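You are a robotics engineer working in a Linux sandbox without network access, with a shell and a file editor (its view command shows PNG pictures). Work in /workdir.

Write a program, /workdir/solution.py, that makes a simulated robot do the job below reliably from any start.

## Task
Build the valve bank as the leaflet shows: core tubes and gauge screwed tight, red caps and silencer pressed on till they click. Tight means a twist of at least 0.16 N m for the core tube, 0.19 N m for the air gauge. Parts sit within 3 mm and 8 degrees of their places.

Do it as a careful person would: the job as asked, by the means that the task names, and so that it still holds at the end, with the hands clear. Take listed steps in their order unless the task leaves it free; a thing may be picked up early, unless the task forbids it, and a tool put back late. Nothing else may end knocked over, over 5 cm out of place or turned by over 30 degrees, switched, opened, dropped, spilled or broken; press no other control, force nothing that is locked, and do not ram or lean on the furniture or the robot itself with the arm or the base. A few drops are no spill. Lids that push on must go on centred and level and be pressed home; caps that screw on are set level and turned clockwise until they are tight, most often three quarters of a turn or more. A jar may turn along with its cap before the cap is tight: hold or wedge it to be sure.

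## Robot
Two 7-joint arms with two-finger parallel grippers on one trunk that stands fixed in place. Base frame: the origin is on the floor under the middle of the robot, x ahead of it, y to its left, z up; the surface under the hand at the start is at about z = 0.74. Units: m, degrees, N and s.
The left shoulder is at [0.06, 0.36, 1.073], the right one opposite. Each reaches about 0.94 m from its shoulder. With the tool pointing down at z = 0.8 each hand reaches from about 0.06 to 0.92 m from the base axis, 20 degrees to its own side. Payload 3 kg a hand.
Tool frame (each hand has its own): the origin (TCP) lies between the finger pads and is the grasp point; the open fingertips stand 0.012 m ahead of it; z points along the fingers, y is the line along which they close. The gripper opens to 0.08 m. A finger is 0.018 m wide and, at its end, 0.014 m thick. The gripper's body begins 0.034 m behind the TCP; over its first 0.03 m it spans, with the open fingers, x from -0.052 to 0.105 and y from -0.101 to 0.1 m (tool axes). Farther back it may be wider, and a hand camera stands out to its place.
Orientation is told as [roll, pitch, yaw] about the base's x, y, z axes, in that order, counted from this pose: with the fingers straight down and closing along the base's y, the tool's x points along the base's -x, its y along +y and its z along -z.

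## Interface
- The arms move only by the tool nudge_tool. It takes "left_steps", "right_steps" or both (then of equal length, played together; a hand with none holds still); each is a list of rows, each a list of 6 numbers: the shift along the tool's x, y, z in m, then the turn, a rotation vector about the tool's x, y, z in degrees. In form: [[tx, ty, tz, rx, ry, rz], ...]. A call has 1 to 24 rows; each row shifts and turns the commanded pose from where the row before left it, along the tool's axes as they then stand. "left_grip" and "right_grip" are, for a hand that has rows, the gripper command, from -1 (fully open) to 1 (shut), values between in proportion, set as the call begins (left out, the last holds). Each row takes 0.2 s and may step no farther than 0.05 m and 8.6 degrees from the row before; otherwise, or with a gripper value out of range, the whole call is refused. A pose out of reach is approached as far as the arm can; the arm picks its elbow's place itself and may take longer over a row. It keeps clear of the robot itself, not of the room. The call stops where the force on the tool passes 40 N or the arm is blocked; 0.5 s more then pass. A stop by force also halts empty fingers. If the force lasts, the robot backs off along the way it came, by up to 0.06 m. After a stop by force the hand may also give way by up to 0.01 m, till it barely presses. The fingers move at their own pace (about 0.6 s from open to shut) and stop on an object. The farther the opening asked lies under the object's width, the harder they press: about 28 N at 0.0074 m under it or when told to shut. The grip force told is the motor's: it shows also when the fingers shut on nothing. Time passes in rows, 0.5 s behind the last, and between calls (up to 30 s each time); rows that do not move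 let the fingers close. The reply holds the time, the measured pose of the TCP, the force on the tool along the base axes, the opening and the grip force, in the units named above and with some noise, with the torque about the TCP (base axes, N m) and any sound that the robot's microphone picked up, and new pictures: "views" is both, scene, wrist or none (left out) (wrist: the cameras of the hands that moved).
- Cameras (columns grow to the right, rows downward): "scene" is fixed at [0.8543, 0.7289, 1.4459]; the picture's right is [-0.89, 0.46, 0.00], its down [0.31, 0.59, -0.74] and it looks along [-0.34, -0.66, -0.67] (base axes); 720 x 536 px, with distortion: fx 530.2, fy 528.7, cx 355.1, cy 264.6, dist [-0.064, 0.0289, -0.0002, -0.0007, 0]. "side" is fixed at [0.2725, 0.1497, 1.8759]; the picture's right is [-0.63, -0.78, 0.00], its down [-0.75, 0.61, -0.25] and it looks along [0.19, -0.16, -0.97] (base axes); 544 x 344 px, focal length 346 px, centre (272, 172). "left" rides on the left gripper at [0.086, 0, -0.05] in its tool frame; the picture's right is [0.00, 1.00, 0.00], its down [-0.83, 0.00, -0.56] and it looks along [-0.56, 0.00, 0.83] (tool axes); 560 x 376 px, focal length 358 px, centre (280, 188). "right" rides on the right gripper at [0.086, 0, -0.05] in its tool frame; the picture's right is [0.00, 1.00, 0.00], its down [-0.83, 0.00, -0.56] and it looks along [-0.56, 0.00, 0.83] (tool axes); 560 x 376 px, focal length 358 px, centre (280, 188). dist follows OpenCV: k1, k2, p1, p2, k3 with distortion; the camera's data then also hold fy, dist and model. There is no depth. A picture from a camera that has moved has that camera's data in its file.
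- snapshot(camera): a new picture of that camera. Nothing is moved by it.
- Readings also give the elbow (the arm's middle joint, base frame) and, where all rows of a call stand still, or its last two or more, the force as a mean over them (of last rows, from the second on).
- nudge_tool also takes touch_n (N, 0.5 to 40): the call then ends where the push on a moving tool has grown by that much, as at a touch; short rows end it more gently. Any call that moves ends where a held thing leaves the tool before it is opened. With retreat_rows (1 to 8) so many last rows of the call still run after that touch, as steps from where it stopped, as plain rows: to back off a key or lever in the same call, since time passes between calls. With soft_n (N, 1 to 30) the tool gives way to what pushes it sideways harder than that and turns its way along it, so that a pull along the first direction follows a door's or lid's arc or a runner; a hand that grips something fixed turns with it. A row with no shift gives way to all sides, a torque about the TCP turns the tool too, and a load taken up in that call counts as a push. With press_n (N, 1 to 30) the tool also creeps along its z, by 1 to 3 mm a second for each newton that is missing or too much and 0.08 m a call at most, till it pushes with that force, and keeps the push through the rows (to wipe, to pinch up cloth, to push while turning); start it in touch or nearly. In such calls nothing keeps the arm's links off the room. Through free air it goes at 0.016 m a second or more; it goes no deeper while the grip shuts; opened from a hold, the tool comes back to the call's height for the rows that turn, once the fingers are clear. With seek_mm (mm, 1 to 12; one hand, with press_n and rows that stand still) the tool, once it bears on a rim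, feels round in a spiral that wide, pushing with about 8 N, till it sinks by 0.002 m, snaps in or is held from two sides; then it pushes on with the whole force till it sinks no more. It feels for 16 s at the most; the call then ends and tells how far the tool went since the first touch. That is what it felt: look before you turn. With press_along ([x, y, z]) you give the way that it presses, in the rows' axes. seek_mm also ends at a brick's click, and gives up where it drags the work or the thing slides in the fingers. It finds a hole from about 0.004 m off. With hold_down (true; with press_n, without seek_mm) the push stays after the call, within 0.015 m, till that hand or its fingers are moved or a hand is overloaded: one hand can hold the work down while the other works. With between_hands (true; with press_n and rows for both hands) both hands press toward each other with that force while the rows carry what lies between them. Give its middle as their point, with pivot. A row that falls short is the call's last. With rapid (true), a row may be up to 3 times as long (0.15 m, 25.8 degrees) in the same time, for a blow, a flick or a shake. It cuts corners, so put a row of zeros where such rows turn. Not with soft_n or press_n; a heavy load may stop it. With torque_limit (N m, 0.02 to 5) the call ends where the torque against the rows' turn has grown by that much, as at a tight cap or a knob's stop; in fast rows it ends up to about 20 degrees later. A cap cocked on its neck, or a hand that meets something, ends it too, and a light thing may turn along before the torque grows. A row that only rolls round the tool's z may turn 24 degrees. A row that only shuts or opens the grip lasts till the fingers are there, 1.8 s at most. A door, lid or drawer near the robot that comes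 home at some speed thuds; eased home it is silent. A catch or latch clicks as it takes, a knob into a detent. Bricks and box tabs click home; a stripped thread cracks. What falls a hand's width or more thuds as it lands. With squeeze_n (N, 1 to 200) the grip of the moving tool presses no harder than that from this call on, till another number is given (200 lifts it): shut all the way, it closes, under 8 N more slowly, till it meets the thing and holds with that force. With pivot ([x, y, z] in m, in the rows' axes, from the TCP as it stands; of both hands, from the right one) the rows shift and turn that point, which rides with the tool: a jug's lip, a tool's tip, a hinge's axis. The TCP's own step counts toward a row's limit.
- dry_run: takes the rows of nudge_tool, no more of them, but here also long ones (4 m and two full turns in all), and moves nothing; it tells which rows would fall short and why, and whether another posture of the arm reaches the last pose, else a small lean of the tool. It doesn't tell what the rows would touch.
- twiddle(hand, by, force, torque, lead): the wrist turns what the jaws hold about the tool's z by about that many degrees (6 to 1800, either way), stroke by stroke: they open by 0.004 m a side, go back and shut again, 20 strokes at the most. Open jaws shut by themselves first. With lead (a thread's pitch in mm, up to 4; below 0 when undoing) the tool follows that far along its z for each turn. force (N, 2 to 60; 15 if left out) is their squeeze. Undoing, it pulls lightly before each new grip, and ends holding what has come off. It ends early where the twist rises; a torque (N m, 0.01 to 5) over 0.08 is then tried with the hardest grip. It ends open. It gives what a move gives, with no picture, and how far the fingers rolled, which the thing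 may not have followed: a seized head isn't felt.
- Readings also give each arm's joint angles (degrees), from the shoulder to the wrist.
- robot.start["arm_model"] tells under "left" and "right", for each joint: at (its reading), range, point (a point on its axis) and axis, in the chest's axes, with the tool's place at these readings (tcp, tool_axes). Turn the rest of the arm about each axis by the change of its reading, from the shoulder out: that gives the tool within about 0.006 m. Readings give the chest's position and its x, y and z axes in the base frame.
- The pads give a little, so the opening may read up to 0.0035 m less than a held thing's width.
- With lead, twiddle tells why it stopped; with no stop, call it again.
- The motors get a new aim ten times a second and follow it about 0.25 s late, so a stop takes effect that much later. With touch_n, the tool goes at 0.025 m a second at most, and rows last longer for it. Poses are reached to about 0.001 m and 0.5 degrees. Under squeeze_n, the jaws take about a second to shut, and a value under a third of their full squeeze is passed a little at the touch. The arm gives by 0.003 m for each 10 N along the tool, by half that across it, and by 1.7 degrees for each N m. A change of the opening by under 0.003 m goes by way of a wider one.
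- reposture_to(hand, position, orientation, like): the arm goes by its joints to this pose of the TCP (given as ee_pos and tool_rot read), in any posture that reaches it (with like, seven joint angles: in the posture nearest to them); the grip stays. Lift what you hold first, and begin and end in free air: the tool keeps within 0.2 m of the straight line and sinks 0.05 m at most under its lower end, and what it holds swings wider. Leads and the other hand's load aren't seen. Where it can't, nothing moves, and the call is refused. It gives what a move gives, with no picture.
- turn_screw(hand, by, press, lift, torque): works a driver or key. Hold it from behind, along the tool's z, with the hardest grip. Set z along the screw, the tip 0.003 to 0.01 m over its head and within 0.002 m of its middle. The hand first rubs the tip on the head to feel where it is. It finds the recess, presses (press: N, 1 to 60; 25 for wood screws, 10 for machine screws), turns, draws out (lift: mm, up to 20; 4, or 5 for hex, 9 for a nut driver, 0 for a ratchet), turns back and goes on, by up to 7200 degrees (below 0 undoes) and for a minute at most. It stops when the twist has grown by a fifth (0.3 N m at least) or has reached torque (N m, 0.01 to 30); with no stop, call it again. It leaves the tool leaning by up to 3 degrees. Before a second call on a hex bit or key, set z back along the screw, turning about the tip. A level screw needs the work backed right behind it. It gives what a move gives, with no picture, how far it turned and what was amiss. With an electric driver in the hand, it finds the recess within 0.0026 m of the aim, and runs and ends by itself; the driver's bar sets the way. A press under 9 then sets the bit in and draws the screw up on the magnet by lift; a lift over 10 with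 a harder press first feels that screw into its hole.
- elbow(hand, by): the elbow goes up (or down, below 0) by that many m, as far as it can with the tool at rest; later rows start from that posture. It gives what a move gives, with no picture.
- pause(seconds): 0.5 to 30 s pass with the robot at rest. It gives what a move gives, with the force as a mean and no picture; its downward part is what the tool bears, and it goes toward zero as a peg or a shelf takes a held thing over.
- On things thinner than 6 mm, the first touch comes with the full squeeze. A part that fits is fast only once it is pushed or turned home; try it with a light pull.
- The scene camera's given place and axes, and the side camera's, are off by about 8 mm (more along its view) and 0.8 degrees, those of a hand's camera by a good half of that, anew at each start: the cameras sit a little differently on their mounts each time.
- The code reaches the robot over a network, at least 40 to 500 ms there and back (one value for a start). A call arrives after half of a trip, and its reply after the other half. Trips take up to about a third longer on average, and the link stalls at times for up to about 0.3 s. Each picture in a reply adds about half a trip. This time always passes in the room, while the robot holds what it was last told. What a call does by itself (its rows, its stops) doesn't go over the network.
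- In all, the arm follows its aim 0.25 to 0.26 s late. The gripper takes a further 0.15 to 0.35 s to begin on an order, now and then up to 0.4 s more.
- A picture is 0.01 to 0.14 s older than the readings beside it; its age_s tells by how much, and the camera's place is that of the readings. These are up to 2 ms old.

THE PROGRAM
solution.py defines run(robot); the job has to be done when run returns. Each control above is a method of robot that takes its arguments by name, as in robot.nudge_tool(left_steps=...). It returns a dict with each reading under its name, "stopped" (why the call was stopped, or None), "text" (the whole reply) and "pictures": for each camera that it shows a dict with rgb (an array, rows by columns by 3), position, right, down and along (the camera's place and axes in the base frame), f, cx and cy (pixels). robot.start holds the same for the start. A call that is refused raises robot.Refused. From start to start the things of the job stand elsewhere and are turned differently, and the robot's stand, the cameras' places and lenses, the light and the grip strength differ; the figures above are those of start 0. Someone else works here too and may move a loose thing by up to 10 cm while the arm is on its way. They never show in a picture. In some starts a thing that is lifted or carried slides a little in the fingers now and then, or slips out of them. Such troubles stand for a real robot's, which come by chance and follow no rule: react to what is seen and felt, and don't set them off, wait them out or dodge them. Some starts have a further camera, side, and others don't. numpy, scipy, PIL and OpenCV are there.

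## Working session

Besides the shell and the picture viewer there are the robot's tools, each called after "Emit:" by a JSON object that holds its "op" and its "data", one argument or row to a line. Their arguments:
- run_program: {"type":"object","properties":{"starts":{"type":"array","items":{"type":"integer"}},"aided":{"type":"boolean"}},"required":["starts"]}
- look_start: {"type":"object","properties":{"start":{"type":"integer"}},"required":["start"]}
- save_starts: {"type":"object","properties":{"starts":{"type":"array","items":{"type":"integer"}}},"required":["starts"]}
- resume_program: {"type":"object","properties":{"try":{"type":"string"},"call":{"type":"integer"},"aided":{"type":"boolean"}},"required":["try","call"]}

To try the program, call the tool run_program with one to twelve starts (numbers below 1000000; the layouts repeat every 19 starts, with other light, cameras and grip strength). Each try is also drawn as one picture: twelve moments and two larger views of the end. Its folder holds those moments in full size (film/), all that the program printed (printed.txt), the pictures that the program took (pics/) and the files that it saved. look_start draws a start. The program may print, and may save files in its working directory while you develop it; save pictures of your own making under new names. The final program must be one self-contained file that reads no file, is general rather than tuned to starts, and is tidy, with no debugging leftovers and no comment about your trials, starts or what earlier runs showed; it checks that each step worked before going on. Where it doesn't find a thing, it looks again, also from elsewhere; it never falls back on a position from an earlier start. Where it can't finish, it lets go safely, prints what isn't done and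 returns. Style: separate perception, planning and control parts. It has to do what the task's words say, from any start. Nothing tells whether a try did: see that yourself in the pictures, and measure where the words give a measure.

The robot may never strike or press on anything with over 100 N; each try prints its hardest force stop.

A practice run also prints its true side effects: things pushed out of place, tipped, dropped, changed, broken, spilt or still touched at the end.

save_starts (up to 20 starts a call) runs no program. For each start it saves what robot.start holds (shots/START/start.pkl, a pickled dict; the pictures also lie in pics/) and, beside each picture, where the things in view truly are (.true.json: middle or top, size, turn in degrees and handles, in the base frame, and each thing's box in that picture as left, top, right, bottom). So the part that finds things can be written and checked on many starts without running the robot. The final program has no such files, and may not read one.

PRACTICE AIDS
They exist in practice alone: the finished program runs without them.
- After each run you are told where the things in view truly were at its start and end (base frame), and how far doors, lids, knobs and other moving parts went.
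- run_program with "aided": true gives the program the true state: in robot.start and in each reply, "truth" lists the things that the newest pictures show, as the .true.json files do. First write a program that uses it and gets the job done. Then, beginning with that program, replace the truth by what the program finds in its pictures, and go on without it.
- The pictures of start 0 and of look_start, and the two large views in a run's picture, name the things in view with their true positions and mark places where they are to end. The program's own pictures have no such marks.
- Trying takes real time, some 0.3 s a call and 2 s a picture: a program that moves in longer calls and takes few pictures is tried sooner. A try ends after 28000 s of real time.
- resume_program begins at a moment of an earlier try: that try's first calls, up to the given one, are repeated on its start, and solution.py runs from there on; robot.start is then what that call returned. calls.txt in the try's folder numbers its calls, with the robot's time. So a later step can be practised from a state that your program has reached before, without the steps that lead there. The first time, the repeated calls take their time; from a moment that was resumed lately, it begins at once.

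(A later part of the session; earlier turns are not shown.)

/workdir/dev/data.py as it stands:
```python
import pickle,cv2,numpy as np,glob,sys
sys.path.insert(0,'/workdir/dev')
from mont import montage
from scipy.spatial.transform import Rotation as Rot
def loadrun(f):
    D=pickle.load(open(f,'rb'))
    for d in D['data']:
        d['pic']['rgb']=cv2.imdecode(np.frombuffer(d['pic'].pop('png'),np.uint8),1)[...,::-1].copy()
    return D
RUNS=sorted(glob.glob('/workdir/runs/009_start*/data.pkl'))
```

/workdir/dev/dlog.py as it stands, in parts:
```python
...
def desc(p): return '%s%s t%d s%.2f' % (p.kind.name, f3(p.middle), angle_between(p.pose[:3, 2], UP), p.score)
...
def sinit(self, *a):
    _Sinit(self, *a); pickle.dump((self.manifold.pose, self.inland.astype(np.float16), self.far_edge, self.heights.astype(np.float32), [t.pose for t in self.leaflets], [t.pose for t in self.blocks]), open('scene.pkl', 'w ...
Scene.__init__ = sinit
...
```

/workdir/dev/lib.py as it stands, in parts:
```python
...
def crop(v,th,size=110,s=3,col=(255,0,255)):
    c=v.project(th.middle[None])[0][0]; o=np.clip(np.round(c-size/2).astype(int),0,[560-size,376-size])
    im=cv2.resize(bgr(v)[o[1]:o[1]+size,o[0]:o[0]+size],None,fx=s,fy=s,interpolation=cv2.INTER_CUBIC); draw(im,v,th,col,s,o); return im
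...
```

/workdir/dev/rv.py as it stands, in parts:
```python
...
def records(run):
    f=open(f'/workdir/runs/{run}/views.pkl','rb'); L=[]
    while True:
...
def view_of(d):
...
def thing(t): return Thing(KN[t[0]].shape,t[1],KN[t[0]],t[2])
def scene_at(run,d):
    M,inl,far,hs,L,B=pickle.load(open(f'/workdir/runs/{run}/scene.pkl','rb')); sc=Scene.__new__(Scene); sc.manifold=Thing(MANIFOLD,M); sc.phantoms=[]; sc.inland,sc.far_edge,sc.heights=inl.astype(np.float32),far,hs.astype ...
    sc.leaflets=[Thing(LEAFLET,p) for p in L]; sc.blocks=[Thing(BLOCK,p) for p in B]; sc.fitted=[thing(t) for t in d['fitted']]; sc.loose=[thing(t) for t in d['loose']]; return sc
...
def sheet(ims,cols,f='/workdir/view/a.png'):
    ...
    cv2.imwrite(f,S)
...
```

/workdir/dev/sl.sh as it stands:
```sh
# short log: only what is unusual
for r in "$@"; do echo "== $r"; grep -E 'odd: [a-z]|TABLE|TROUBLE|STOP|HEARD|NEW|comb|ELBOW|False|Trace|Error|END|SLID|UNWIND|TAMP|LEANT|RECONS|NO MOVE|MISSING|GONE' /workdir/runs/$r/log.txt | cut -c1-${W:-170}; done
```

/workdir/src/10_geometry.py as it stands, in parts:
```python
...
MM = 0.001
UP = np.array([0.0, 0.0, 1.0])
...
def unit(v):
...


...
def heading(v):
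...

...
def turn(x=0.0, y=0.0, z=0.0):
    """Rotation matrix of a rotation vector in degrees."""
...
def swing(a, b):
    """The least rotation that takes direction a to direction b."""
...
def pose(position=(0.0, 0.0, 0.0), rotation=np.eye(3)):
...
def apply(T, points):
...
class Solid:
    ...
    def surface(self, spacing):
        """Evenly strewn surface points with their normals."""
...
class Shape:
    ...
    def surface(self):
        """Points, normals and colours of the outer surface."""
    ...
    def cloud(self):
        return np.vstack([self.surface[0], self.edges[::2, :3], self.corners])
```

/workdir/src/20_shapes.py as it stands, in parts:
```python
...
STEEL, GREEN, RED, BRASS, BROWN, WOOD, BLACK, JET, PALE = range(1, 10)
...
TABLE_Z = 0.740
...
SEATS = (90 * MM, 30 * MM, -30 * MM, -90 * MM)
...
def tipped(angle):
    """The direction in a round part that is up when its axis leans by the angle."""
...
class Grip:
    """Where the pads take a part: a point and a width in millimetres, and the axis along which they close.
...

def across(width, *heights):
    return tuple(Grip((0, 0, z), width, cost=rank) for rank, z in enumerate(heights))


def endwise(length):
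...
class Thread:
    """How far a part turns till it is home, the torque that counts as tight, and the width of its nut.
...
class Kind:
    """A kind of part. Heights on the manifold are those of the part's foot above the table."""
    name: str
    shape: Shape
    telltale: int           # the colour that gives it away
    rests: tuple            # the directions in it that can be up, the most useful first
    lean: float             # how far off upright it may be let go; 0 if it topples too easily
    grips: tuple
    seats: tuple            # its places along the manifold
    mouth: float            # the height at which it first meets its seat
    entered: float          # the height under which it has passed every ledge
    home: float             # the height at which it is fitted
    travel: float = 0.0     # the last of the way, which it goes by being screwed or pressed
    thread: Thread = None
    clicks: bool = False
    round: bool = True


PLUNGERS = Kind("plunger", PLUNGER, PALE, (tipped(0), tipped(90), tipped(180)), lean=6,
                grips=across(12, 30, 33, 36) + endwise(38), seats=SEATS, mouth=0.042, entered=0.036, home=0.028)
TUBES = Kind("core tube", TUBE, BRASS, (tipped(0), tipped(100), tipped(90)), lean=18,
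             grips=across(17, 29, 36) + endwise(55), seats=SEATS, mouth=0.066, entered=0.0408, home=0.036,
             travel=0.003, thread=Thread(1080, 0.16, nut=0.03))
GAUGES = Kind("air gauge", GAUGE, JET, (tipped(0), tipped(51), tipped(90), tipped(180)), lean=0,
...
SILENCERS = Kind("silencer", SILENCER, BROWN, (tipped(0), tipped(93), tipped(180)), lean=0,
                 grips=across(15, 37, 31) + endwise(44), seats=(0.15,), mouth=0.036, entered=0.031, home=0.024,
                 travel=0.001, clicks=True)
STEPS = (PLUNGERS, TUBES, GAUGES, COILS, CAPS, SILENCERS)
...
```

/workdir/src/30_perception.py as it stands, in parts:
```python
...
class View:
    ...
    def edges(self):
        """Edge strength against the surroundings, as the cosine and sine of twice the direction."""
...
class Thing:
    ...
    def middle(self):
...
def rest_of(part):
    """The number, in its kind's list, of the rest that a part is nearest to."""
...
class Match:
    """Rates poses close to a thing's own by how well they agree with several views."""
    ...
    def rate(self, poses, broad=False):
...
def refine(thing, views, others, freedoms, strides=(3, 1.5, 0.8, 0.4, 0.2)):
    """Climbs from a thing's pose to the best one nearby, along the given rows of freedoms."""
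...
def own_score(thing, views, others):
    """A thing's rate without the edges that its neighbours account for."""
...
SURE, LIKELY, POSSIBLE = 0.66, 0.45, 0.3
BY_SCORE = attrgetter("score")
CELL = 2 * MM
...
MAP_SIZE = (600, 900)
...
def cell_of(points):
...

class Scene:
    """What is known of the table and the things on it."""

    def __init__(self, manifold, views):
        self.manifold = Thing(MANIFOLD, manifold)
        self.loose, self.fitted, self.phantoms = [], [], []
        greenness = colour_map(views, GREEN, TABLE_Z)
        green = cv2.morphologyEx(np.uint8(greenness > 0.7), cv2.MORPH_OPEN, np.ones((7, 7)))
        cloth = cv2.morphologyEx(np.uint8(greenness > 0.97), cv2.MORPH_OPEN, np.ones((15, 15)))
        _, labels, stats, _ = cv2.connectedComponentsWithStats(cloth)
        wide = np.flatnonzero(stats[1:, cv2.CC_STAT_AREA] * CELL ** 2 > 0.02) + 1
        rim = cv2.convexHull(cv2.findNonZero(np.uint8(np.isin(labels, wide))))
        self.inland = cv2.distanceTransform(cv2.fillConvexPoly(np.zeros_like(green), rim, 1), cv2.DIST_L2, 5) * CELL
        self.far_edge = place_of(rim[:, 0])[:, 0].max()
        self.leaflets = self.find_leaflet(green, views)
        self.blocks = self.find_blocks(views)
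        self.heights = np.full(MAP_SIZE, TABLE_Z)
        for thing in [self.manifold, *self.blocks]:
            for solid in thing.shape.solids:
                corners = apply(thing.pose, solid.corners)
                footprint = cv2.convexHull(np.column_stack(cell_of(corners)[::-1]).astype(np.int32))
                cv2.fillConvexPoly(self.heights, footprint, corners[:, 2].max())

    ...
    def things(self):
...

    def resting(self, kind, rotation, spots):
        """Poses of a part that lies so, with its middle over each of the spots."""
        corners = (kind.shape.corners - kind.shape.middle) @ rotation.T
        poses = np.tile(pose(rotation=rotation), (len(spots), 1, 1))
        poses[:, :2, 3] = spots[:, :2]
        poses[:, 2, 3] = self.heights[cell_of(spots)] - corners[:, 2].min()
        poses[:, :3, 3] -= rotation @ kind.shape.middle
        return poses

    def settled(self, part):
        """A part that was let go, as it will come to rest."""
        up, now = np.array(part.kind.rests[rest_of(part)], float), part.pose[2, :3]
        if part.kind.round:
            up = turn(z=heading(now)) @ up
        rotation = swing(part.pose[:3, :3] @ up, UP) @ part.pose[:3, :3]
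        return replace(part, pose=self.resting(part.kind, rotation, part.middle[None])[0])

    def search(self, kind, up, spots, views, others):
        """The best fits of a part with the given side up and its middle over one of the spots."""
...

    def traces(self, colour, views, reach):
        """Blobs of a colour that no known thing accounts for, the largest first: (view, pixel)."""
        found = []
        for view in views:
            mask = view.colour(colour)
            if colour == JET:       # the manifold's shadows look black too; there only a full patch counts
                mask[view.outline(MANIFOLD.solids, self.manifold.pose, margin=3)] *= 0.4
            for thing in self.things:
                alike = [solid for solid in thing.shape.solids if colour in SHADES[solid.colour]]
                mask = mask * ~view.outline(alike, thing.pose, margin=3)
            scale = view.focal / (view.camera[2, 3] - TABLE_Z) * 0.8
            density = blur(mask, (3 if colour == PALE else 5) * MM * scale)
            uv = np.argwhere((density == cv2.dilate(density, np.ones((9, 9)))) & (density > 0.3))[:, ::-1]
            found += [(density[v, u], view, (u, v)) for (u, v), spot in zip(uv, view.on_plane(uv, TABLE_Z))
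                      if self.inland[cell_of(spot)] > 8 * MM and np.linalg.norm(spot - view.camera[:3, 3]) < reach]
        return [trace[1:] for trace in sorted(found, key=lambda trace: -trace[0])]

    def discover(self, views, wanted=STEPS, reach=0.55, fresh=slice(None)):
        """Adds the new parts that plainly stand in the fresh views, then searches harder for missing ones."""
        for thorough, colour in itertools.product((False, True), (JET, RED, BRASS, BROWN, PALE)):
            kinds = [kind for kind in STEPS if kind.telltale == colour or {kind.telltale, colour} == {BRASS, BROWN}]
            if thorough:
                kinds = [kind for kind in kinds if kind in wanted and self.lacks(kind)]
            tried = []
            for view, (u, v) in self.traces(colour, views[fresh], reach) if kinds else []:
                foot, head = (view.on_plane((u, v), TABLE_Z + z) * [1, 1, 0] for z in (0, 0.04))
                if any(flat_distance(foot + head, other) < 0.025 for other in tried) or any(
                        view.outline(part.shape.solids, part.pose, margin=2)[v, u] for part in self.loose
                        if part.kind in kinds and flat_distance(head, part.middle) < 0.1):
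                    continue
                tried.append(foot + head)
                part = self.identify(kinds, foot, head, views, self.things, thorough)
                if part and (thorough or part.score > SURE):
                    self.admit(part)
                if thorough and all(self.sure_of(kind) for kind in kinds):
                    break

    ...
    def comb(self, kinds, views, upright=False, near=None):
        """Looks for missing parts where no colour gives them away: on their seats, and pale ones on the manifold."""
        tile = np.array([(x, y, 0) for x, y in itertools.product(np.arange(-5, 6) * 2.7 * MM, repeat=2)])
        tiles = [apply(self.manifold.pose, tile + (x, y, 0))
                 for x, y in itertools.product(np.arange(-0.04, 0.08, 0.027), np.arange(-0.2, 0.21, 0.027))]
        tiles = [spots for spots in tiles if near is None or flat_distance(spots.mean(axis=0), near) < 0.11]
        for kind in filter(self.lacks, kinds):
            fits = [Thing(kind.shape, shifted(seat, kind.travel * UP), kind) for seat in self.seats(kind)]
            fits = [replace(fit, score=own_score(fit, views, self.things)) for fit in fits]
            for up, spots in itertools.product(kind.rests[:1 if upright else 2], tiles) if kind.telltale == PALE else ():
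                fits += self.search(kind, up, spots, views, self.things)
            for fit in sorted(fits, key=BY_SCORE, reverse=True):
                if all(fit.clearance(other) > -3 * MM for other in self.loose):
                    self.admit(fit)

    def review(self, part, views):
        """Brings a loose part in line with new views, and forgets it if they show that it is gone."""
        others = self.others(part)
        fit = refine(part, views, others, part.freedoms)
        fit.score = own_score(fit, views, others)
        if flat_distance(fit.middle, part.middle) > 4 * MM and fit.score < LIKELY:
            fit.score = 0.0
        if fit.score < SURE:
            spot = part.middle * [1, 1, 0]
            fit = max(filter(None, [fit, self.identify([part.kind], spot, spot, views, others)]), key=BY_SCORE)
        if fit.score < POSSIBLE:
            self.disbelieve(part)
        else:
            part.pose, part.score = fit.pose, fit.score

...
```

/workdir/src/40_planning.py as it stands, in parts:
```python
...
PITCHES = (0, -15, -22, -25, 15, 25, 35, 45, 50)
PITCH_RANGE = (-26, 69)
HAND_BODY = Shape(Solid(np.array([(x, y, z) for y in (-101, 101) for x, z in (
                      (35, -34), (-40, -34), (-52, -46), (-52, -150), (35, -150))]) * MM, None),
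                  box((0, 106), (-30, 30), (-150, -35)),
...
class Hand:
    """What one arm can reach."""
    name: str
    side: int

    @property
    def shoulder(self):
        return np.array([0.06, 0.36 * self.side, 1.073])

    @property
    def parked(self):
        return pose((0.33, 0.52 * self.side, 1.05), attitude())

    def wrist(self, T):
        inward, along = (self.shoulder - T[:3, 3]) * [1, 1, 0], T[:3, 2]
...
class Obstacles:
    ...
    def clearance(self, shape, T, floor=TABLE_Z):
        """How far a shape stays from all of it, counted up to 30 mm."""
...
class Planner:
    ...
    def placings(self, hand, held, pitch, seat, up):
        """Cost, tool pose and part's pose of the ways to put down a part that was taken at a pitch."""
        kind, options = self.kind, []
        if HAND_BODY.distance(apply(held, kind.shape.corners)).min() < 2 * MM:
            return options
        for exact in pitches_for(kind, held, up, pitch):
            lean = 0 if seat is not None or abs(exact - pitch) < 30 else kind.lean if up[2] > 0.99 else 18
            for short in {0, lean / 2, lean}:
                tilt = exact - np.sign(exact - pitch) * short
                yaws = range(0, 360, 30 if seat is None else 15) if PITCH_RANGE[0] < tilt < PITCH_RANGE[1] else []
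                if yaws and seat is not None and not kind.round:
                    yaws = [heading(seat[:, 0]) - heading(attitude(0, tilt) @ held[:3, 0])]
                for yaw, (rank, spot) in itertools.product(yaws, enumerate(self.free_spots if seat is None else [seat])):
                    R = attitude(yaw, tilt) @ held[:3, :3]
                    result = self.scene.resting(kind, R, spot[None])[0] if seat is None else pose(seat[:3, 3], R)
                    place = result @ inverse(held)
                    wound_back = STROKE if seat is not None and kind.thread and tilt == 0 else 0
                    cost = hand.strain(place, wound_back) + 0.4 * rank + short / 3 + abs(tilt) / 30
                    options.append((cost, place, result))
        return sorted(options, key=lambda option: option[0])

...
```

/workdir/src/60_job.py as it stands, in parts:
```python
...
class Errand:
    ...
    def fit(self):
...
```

```bash
cd /workdir; W=200 sh dev/sl.sh 015_start132 015_start128 015_start130 015_start131 015_start133 015_start125| head -120; ls runs/015_start129 runs/015_start132
```

```text
== 015_start132
 166 #105   STOP stopped in row 7 (left hand): the held thing left the tool; the commanded pose is now the measured one
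 168 #105   TROUBLE in carry the left arm was held up: stopped in row 7 (left hand): the held thing left the tool; the commanded pose is now the measured one
 187 #118   comb ['plunger'] ['near'] cpu 10 ['plunger(0.5960 -0.0594 0.7698) t90 s0.49']
 311 #189 MOVE coil(0.7028 -0.0797 0.7562) t0 s0.88 right [0.706 -0.057 0.771 y83 p0] o0.046 -> [0.430 -0.058 0.771 y90 p0] TABLE c-1.6 
 337 #201 NO MOVE 
 346 #205   UNWIND left 
 349 #207   UNWIND right 
 368 #218   GONE plunger(0.5960 -0.0594 0.7698) t90 s0.49 
 439 #268   comb ['plunger'] [] cpu 68 []
 744 #430   NEW plunger(0.9220 0.2133 0.7458) t90 s0.49 
 744 #430   RECONSIDERED plunger cpu 123
 744 #430 NO MOVE 
 756 #437   UNWIND left 
 758 #439   UNWIND right 
 765 #443   GONE plunger(0.9220 0.2133 0.7458) t90 s0.49 
 832 #488   comb ['plunger'] [] cpu 61 []
1134 #649   NEW plunger(0.9032 0.2034 0.7458) t90 s0.57 
1134 #649   RECONSIDERED plunger cpu 112
1134 #649 NO MOVE 
1148 #656   UNWIND left 
1151 #658   UNWIND right 
1157 #662   GONE plunger(0.9032 0.2034 0.7458) t90 s0.57 
1222 #707   comb ['plunger'] [] cpu 64 []
1266 #719   NEW plunger(0.8357 0.1796 0.7458) t90 s0.49 
1266 #719   RECONSIDERED plunger cpu 83
1266 #719 NO MOVE 
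1273 #721 END cpu 375 MB 464 clicks 0
== 015_start128
 269 #132   hand v32 SLID (0.0 -0.0 -2.1) (-0 -0 -0) s0.79 gap 0.0109 TRUE d=(-0.2 0.8 0.7) tilt 0 yaw 85.0
1098 #536   HEARD ['heard: thud']
1098 #536   STOP stopped in row 13 (right hand): the held thing left the tool; the commanded pose is now the measured one
1102 #536   TROUBLE in carry the right arm was held up: stopped in row 13 (right hand): the held thing left the tool; the commanded pose is now the measured one
1111 #542   NEW coil(0.4345 -0.0916 0.7562) t0 s0.82 TRUE d=(0.5 -0.4 0.8) tilt 0 yaw -55.0
1314 #633   hand v68 SLID (0.0 0.0 -2.3) (-0 0 -0) s0.47 gap 0.0228 TRUE d=(-0.3 -0.1 0.9) tilt 0 yaw -62.0
1479 #715 END cpu 60 MB 330 clicks 5
== 015_start130
 482 #260   STOP stopped in row 8 (left hand): the held thing left the tool; the commanded pose is now the measured one
 485 #260   TROUBLE in carry the left arm was held up: stopped in row 8 (left hand): the held thing left the tool; the commanded pose is now the measured one
 500 #270   GONE cap(0.7082 -0.0355 0.7470) t0 s0.98 
 500 #270   NEW core tube(0.6877 -0.0348 0.7519) t100 s0.65 TRUE d=(-0.7 -1.2 0.1) tilt 100 yaw 94.0
 748 #398 MOVE core tube(0.6877 -0.0348 0.7519) t100 s0.65 right [0.686 -0.035 0.758 y-179 p0] o0.033 -> [0.430 0.022 0.758 y90 p0] TABLE c-1.7 cpu 7
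 758 #401   NEW cap(0.7157 -0.0622 0.7470) t0 s0.98 TRUE d=(-0.7 0.2 0.0) tilt 0 yaw 141.0
 795 #420 MOVE core tube(0.4310 0.0190 0.7519) t100 s0.86 left [0.431 0.024 0.757 y-91 p-25] o0.033 -> [0.427 0.096 0.773 y-120 p66] TABLE c7.3 
1473 #761 END cpu 76 MB 330 clicks 5
== 015_start131
 249 #137   hand v32 SLID (0.0 0.0 -4.5) (0 0 0) s0.69 gap 0.0107 TRUE d=(0.8 1.6 0.3) tilt 1 yaw -131.0
 559 #309 MOVE core tube(0.8930 0.3978 0.7668) t0 s0.69 left [0.892 0.398 0.775 y10 p-15] o0.033 -> [0.410 0.002 0.775 y-90 p-15] TABLE c5.0 
 699 #384 MOVE core tube(0.8930 -0.3438 0.7668) t0 s0.75 right [0.891 -0.344 0.775 y10 p-15] o0.033 -> [0.410 -0.002 0.775 y90 p-15] TABLE c4.8 
 705 #386   GONE core tube(0.8930 -0.3438 0.7668) t0 s0.75 
 705 #386   NEW core tube(0.9315 -0.4131 0.7668) t0 s0.78 TRUE d=(0.5 -0.9 0.2) tilt 0 yaw 35.0
 705 #386   TROUBLE in aim the core tube is not where it was thought to be
 708 #389 MOVE core tube(0.9315 -0.4131 0.7668) t0 s0.78 right [0.928 -0.413 0.774 y170 p35] o0.033 -> [0.410 0.003 0.774 y90 p35] TABLE c8.7 
1104 #593 MOVE coil(0.7899 -0.0300 0.7562) t0 s0.81 right [0.814 -0.026 0.766 y-172 p15] o0.046 -> [0.410 -0.025 0.766 y90 p15] TABLE c4.8 
1294 #693 MOVE cap(0.8446 -0.1513 0.7470) t0 s0.91 right [0.843 -0.152 0.756 y30 p-15] o0.040 -> [0.430 -0.002 0.756 y90 p-15] TABLE c4.3 
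1345 #719   hand v81 SLID (-0.0 0.0 -2.2) (-0 -0 -0) s-1.00 gap 0.0222 TRUE d=(-0.4 0.4 0.4) tilt 0 yaw -120.0
1408 #755 END cpu 86 MB 338 clicks 5
== 015_start133
1028 #528 MOVE coil(0.6757 -0.0428 0.7562) t0 s0.89 right [0.688 -0.061 0.771 y124 p0] o0.046 -> [0.370 -0.002 0.771 y90 p0] TABLE c-4.1 
1486 #745 END cpu 70 MB 330 clicks 5
== 015_start125
 942 #513 MOVE coil(0.7388 0.0838 0.7562) t0 s0.86 left [0.729 0.063 0.771 y65 p0] o0.039 -> [0.390 0.022 0.771 y-90 p0] TABLE c1.0 
1120 #601   GONE coil(0.3909 0.0000 0.7563) t0 s0.98 
1120 #601   NEW coil(0.3753 0.0624 0.7562) t0 s0.82 TRUE d=(-0.3 0.6 0.8) tilt 0 yaw 179.0
1120 #601   TROUBLE in aim the coil is not where it was thought to be
1369 #733 END cpu 62 MB 331 clicks 5
runs/015_start129:
calls.txt
film
film.png
log.txt
pics
printed.txt
replies.txt
scene.pkl
solution.py
views.pkl

runs/015_start132:
calls.txt
film
film.png
log.txt
pics
printed.txt
replies.txt
scene.pkl
solution.py
views.pkl
```

```bash
cd /workdir; sed -n 1,14p runs/015_start129/log.txt | cut -c1-200; echo; sed -n 1,14p runs/015_start132/log.txt | cut -c1-200; cat dev/lib.py | head -40
```

```text
 122 #98 manifold (0.5679 -0.0697) 0.04 err 0.12 
 122 #98 survey: plunger 4 core tube 4 air gauge 1 coil 4 cap 4 silencer 1 blocks 2 leaflets 1 odd:  cpu 24
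 122 #99 MOVE plunger(0.5042 -0.0229 0.7588) t0 s0.67 left [0.504 -0.023 0.776 y-60 p0] o0.028 -> [0.568 -0.040 0.804 y-90 p0] seat c-5.9 
 150 #101   aim v28 corr (-0.4 0.4) s0.78 TRUE d=(0.2 -0.5 0.2) tilt 0 yaw 162.0
 161 #110   STOP stopped in row 12 (left hand): the held thing left the tool; the commanded pose is now the measured one
 164 #110   TROUBLE in carry the left arm was held up: stopped in row 12 (left hand): the held thing left the tool; the commanded pose is now the measured one
 167 #113   ABORTED gap 0.0282 
 176 #118   update v29 lacks ['plunger'] 
 181 #121   update v30 lacks ['plunger'] 
 189 #125   update v31 lacks ['plunger'] 
 189 #125   comb ['plunger'] ['near'] cpu 18 []
 214 #129   update v32 lacks ['plunger'] 
 218 #132   update v33 lacks ['plunger'] 
 222 #135   update v34 lacks ['plunger'] 

 127 #96 manifold (0.5681 -0.1198) 0.03 err 0.11 
 127 #96 survey: plunger 4 core tube 4 air gauge 1 coil 4 cap 4 silencer 1 blocks 2 leaflets 1 odd:  cpu 29
 127 #97 MOVE plunger(0.6516 0.0247 0.7588) t0 s0.66 left [0.652 0.025 0.776 y-70 p0] o0.028 -> [0.568 -0.090 0.804 y-90 p0] seat c-6.0 
 158 #99   aim v28 corr (0.4 1.1) s0.77 TRUE d=(-0.0 -0.8 0.2) tilt 0 yaw 39.0
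 166 #105   STOP stopped in row 7 (left hand): the held thing left the tool; the commanded pose is now the measured one
 168 #105   TROUBLE in carry the left arm was held up: stopped in row 7 (left hand): the held thing left the tool; the commanded pose is now the measured one
 171 #108   ABORTED gap 0.0279 
 174 #111   update v29 lacks ['plunger'] 
 178 #114   update v30 lacks ['plunger'] 
 187 #118   update v31 lacks ['plunger'] 
 187 #118   comb ['plunger'] ['near'] cpu 10 ['plunger(0.5960 -0.0594 0.7698) t90 s0.49']
 205 #122 MOVE plunger(0.4721 -0.3879 0.7588) t0 s0.76 right [0.472 -0.388 0.776 y40 p0] o0.028 -> [0.568 -0.150 0.804 y60 p0] seat c-6.0 
 209 #124   aim v32 corr (0.0 0.0) s0.81 TRUE d=(-0.1 -0.1 0.2) tilt 0 yaw -132.0
 221 #131   hand v33  s0.54 gap 0.0112 TRUE d=(-0.0 1.1 -0.2) tilt 0 yaw -112.0
import sys,glob; sys.path.insert(0,'/workdir/dev')
from data import *
for _f in sorted(glob.glob('/workdir/src/[1-4]*.py')): exec(compile(open(_f).read(),_f,'exec'))
def views_of(D):
    cal={'left':Calibration(),'right':Calibration()}; V=[]
    for d in D['data']:
        h=d['hand']; v=View(d['pic'],d['read'][h+'_ee_pos'],d['read'][h+'_finger_gap'],cal[h]); v.tag=d['tag']; v.hand=h; v.truth=d['truth']; V.append(v)
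    return V,cal
def prepared(f):
    D=loadrun(f); V,cal=views_of(D)
    M=find_manifold([v for v in V if v.tag=='survey'])
    M,err=calibrate([v for v in V if v.tag!='close'],M)
    return D,V,cal,M,err
def bgr(v): return np.ascontiguousarray(np.clip(v.rgb,0,255).astype(np.uint8)[...,::-1])
import os,pickle
def cached(f):
    D=loadrun(f); V,cal=views_of(D); c=f.replace('data.pkl','cal.pkl')
    if os.path.exists(c):
        M,m=pickle.load(open(c,'rb'))
        for h in cal: cal[h].mount=m[h]
    else:
        M,err=calibrate([v for v in V if v.tag!='close'],find_manifold([v for v in V if v.tag=='survey']))
        pickle.dump((M,{h:cal[h].mount for h in cal}),open(c,'wb'))
    return D,V,cal,M
SH={'valve plunger':'PLUNGER','core tube':'TUBE','valve coil':'COIL','coil cap':'CAP','air gauge':'GAUGE','exhaust silencer':'SILENCER'}
def true_thing(t):
    c=np.array(t['centre']); R=np.eye(3); 
    if t['name']=='valve coil':
        R=turn(z=t['yaw']+90); c=c-R[:,0]*0.0225
    return Thing(globals()[SH[t['name']]],pose([c[0],c[1],t['foot_top_z'][0]],R))
def draw(im,v,th,col=(0,255,255),s=1,o=(0,0),others=()):
    S=Sighting(th,v,others)
    if len(S.lines):
        for u in (v.project(S.lines,th.pose)[0]+0.5-o)*s-0.5: cv2.circle(im,tuple(np.round(u*16).astype(int).tolist()),10,col,-1,cv2.LINE_AA,4)
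def crop(v,th,size=110,s=3,col=(255,0,255)):
    c=v.project(th.middle[None])[0][0]; o=np.clip(np.round(c-size/2).astype(int),0,[560-size,376-size])
    im=cv2.resize(bgr(v)[o[1]:o[1]+size,o[0]:o[0]+size],None,fx=s,fy=s,interpolation=cv2.INTER_CUBIC); draw(im,v,th,col,s,o); return im
XY=np.eye(6)[[0,1]]; XYA=np.eye(6)[[0,1,5]]
```

```bash
cd /workdir; python dev/rv.py 015_start129 28 29 30 31; cp view/a.png view/b.png; python dev/rv.py 015_start132 28 29 30 31
```

```text
(no output)
```

View /workdir/view/b.png

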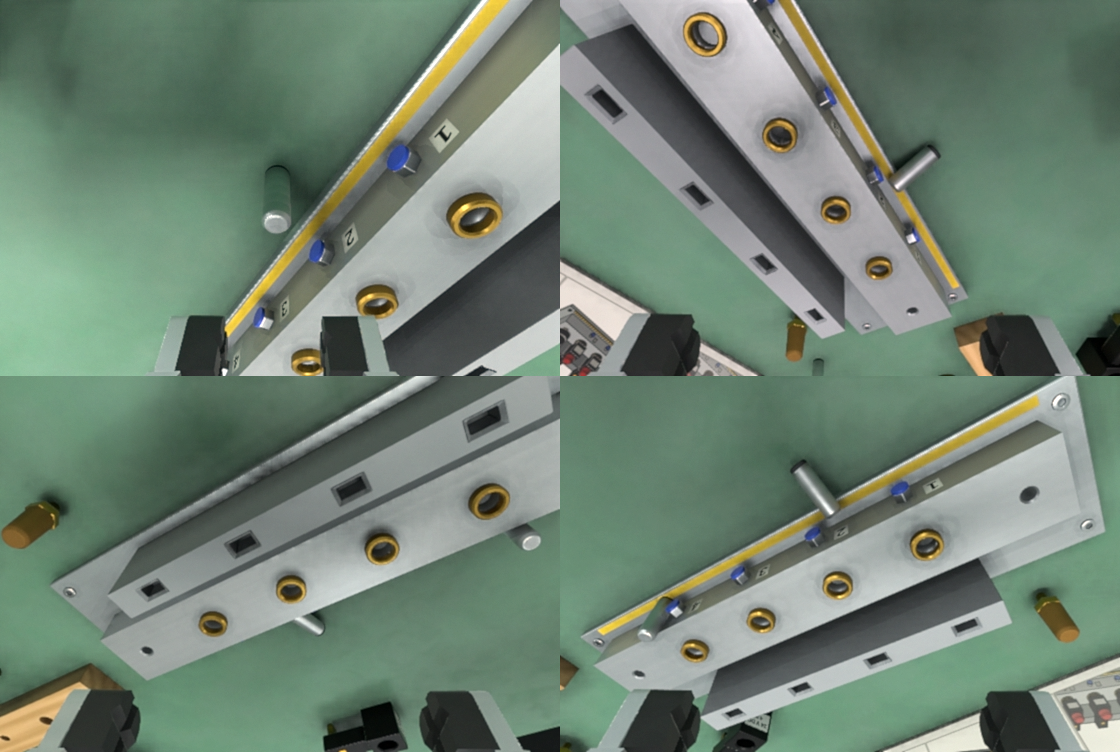

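View /workdir/view/a.png

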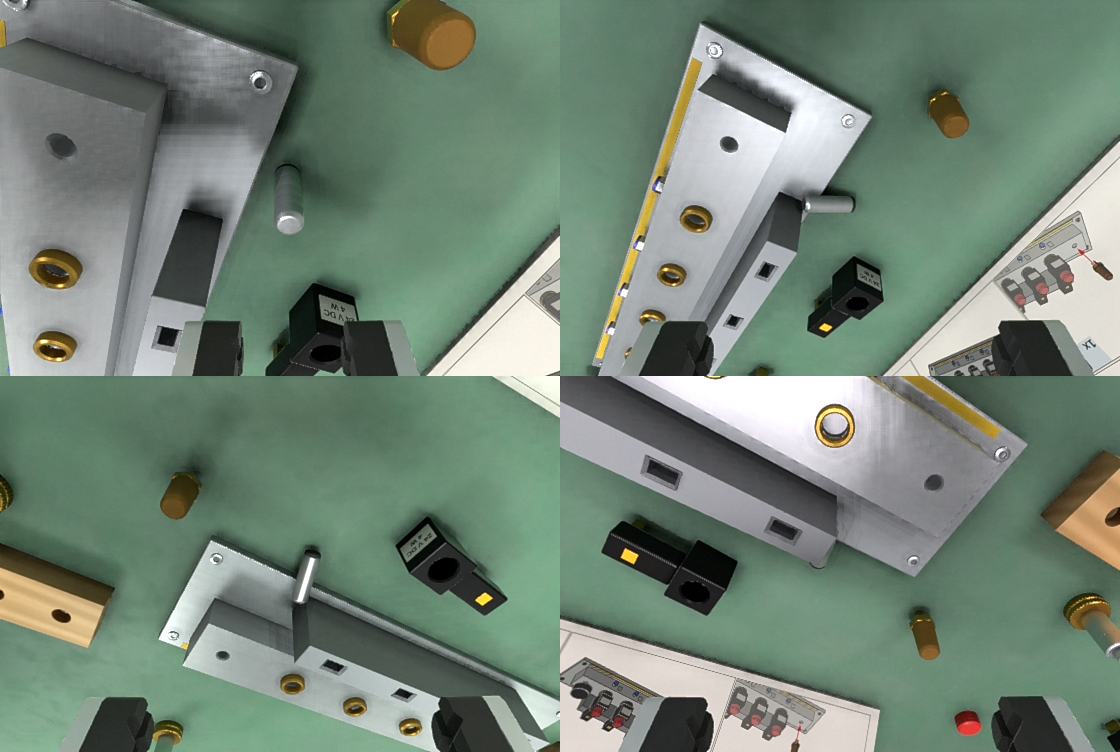

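```bash
cd /workdir; cp -r src /tmp/src_015; python - <<'E'
import re
def sub(f,a,b,n=1):
    s=open(f).read(); assert s.count(a)>=1,(f,a[:60]); assert n!=1 or s.count(a)==1,(f,a[:60],s.count(a)); open(f,'w').write(s.replace(a,b))
G,S,P,L,J='src/10_geometry.py','src/20_shapes.py','src/30_perception.py','src/40_planning.py','src/60_job.py'
sub(G,'''        return np.vstack([self.surface[0], self.edges[::2, :3], self.corners])
''','''        return np.vstack([self.surface[0], self.edges[::2, :3], self.corners])

    @cached_property
    def feelers(self):
        """A few points of the surface, from the middle, for finding where it touches the ground."""
        return np.vstack([self.surface[0][::4], self.corners]) - self.middle
''')
# shapes
sub(S,'''def across(width, *heights):
    return tuple(Grip((0, 0, z), width, cost=rank) for rank, z in enumerate(heights))
''','''def across(width, *heights, cost=0):
    return tuple(Grip((0, 0, z), width, cost=cost + rank) for rank, z in enumerate(heights))
''')
sub(S,'''    round: bool = True

''','''    round: bool = True

    @property
    def leanings(self):
        """The directions in it to try as up where it may lean on something."""
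        return [tipped(angle) for angle in range(15, 180, 15)] if self.round else self.rests

''')
sub(S,'''                grips=across(12, 30, 33, 36) + endwise(38), seats=SEATS, mouth=0.042, entered=0.036, home=0.028)''',
'''                grips=across(12, 30, 33, 36) + across(12, 19, 7, cost=5) + endwise(38),
                seats=SEATS, mouth=0.042, entered=0.036, home=0.028)''')
sub(S,'''             grips=across(17, 29, 36) + endwise(55), seats=SEATS, mouth=0.066, entered=0.0408, home=0.036,
             travel=0.003, thread=Thread(1080, 0.16, nut=0.03))''',
'''             grips=across(17, 29, 36) + across(17, 44, cost=5) + across(30, 5, cost=6) + endwise(55),
             seats=SEATS, mouth=0.066, entered=0.0408, home=0.036, travel=0.003, thread=Thread(1080, 0.16, nut=0.03))''')
sub(S,'''                 grips=across(15, 37, 31) + endwise(44), seats=(0.15,), mouth=0.036, entered=0.031, home=0.024,
                 travel=0.001, clicks=True)''',
'''                 grips=across(15, 37, 31) + across(17, 16, cost=5) + endwise(44),
                 seats=(0.15,), mouth=0.036, entered=0.031, home=0.024, travel=0.001, clicks=True)''')
# perception
s=open(P).read()
a=s.index("        self.heights = np.full(MAP_SIZE, TABLE_Z)"); b=s.index("    @property\n    def fixtures")
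s=s[:a]+"\n"+s[b:]
a=s.index("    def resting(self, kind, rotation, spots):"); b=s.index("    def traces(self, colour")
s=s[:a]+'''    def settled(self, part):
        """A part that was let go, as it will come to rest."""
        up, now = np.array(part.kind.rests[rest_of(part)], float), part.pose[2, :3]
        if part.kind.round:
            up = turn(z=heading(now)) @ up
        rotation = swing(part.pose[:3, :3] @ up, UP) @ part.pose[:3, :3]
        return replace(part, pose=resting(part.shape, rotation, part.middle[None], relief(self.things))[0])

'''+s[b:]
s=s.replace('''class Scene:
    """What is known''','''def relief(things):
    """A map of the height of the table with things on it."""
    heights = np.full(MAP_SIZE, TABLE_Z)
    solids = [apply(thing.pose, solid.corners) for thing in things for solid in thing.shape.solids]
    for corners in sorted(solids, key=lambda corners: corners[:, 2].max()):
        footprint = cv2.convexHull(np.column_stack(cell_of(corners)[::-1]).astype(np.int32))
        cv2.fillConvexPoly(heights, footprint, corners[:, 2].max())
    return heights


def resting(shape, rotation, spots, ground):
    """Poses of a shape that is turned so and let down till it touches, with its middle over each of the spots."""
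    feelers = shape.feelers @ rotation.T
    poses = np.tile(pose(rotation=rotation), (len(spots), 1, 1))
    poses[:, :2, 3] = spots[:, :2]
    poses[:, 2, 3] = (ground[cell_of(spots[:, None] + feelers)] - feelers[:, 2]).max(axis=1)
    poses[:, :3, 3] -= rotation @ shape.middle
    return poses


class Finder:
    """Fits parts into views, in among other things."""

    def __init__(self, views, others):
        self.views, self.others, self.ground = views, others, relief(others)

    def guesses(self, kind, ups, spots, least_views=1):
        """The three best rough poses of a part with one of the sides up and its middle over one of the spots."""
        guesses = []
        for up in np.array(ups, float):
            count = max(1, round(24 * up[0])) if kind.round else 24
            for yaw in np.arange(count) * 360 / count:
                poses = resting(kind.shape, turn(z=yaw) @ swing(up, UP), spots, self.ground)
                low = np.flatnonzero(poses[:, 2, 3] < poses[:, 2, 3].min() + 10 * MM)
                probe = low[np.linalg.norm(spots[low] - spots[low].mean(axis=0), axis=1).argmin()]
                match = Match(Thing(kind.shape, poses[probe]), self.views, self.others)
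                if len(match.sightings) >= least_views:
                    rates = match.rate(poses, broad=True)
                    for _ in range(3 if count == 1 else 1):
                        guesses.append(Thing(kind.shape, poses[rates.argmax()], kind, rates.max()))
                        rates[np.linalg.norm(spots - spots[rates.argmax()], axis=1) < 6 * MM] = -1
        guesses = heapq.nlargest(3, guesses, key=BY_SCORE)
        return [guess for guess in guesses if guess.score > max(POSSIBLE, guesses[0].score - 0.15)]

    def checked(self, fits, discount=0.0):
        return [replace(fit, score=own_score(fit, self.views, self.others) - discount) for fit in fits
                if fit.score > POSSIBLE and all(fit.clearance(other) > -3 * MM for other in self.others)]

    def level_fits(self, kind, ups, spots):
        return self.checked(refine(guess, self.views, self.others, guess.freedoms)
                            for up in ups for guess in self.guesses(kind, [up], spots))

    def leaning_fits(self, kind, spots):
        """Fits of a part that leans on something, which takes uneven ground and more than one view."""
        if np.ptp(self.ground[cell_of(spots[:, None] + kind.shape.feelers)]) < 2 * MM:
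            return []
        fits = []
        for guess in self.guesses(kind, kind.leanings, spots, least_views=2):
            tilts = [[0, 0, 0, *axis] for axis in guess.pose[:3, :2 if kind.round else 3].T]
            fits.append(refine(guess, self.views, self.others, np.vstack([np.eye(6)[:3], tilts])))
        return self.checked(fits, discount=0.06)

    def identify(self, kinds, foot, head, effort):
        """The part that fits best along a ray, which meets the table at foot and passes over head 40 mm above it.

        It tries standing parts first and, as far as the effort allows, then lying and leaning ones."""
        along, fits = unit(head - foot + 1e-6), []
        for stage in range(effort + 1):
            for kind in kinds:
                step = min(3.5 * MM, kind.shape.radius / 7)
                spots = foot + np.array([a * along + b * np.cross(UP, along) for a, b in itertools.product(
                    np.arange(-5 * step, np.linalg.norm(head - foot) + 5 * step, step), np.arange(-5, 6) * step)])
                if stage == LEANING:
                    fits += self.leaning_fits(kind, spots)
                else:
                    fits += self.level_fits(kind, kind.rests[:1] if stage == STANDING else kind.rests[1:], spots)
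            if any(fit.score > SURE for fit in fits):
                break
        return max(fits, key=BY_SCORE, default=None)


class Scene:
    """What is known''')
s=s.replace('''BY_SCORE = attrgetter("score")''','''STANDING, LYING, LEANING = range(3)
BY_SCORE = attrgetter("score")''')
open(P,'w').write(s)
sub(P,'''        for thorough, colour in itertools.product((False, True), (JET, RED, BRASS, BROWN, PALE)):''',
'''        for effort, colour in itertools.product((STANDING, LEANING), (JET, RED, BRASS, BROWN, PALE)):
            thorough = effort > STANDING''')
sub(P,'''part = self.identify(kinds, foot, head, views, self.things, thorough)''','''part = Finder(views, self.things).identify(kinds, foot, head, effort if len(tried) < 5 else min(effort, LYING))''')
sub(P,'''            for up, spots in itertools.product(kind.rests[:1 if upright else 2], tiles) if kind.telltale == PALE else ():
                fits += self.search(kind, up, spots, views, self.things)''',
'''            for spots in tiles if kind.telltale == PALE else ():
                fits += Finder(views, self.things).level_fits(kind, kind.rests[:1 if upright else 2], spots)''')
sub(P,'''self.identify([part.kind], spot, spot, views, others)''','''Finder(views, others).identify([part.kind], spot, spot, LEANING)''')
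sub(L,'''self.scene.resting(kind, R, spot[None])[0] if seat is None''','''resting(kind.shape, R, spot[None], BARE_TABLE)[0] if seat is None''')
sub(L,'''PITCH_RANGE = (-26, 69)
''','''PITCH_RANGE = (-26, 69)
BARE_TABLE = relief([])
''')
E
sed -i 's/sc.inland,sc.far_edge,sc.heights=inl.astype(np.float32),far,hs.astype(float)/sc.inland,sc.far_edge=inl.astype(np.float32),far/' dev/rv.py
sed -i 's/self.heights.astype(np.float32)/None/' dev/dlog.py
cat > dev/d1.py <<'E'
# d1.py RUN kind n... : discover a lacking kind from the given views
import sys,time
A=sys.argv[:]; __name__='x'; exec(open('/workdir/dev/rv.py').read())
R=records(A[1]); ns=[int(n) for n in A[3:]]; V=[view_of(R[n]) for n in ns]; sc=scene_at(A[1],R[ns[0]]); k=[k for k in STEPS if k.name.endswith(A[2])][0]
n=len(sc.loose); t=time.process_time(); sc.discover(V,[k]); print('cpu %.0f'%(time.process_time()-t),[desc(p) for p in sc.loose[n:]])
TN={'plunger':'valve plunger','core tube':'core tube','coil':'valve coil','cap':'coil cap','air gauge':'air gauge','silencer':'exhaust silencer'}
for v in V:
    for t in v.truth or []:
        if t['name']==TN[k.name] and t['tilt']>3: print('  true',t['centre'],t['tilt'],t['yaw'])
ims=[crop(v,p) for p in sc.loose[n:] for v in V]
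if ims: sheet(ims,len(V))
E
python dev/d1.py 015_start129 plunger 29 30 31; python dev/d1.py 015_start132 plunger 29 30 31
```

```text
cpu 14 ['plunger[ 0.5156 -0.0252  0.7495] t75 s0.61']
  true [0.516, -0.025, 0.751] 74 109.0
  true [0.516, -0.025, 0.751] 74 109.0
  true [0.516, -0.025, 0.751] 74 109.0
cpu 17 ['plunger[0.6456 0.0047 0.7518] t69 s0.58']
  true [0.645, 0.004, 0.752] 71 -56.0
  true [0.645, 0.004, 0.752] 71 -56.0
  true [0.645, 0.004, 0.752] 71 -56.0
```

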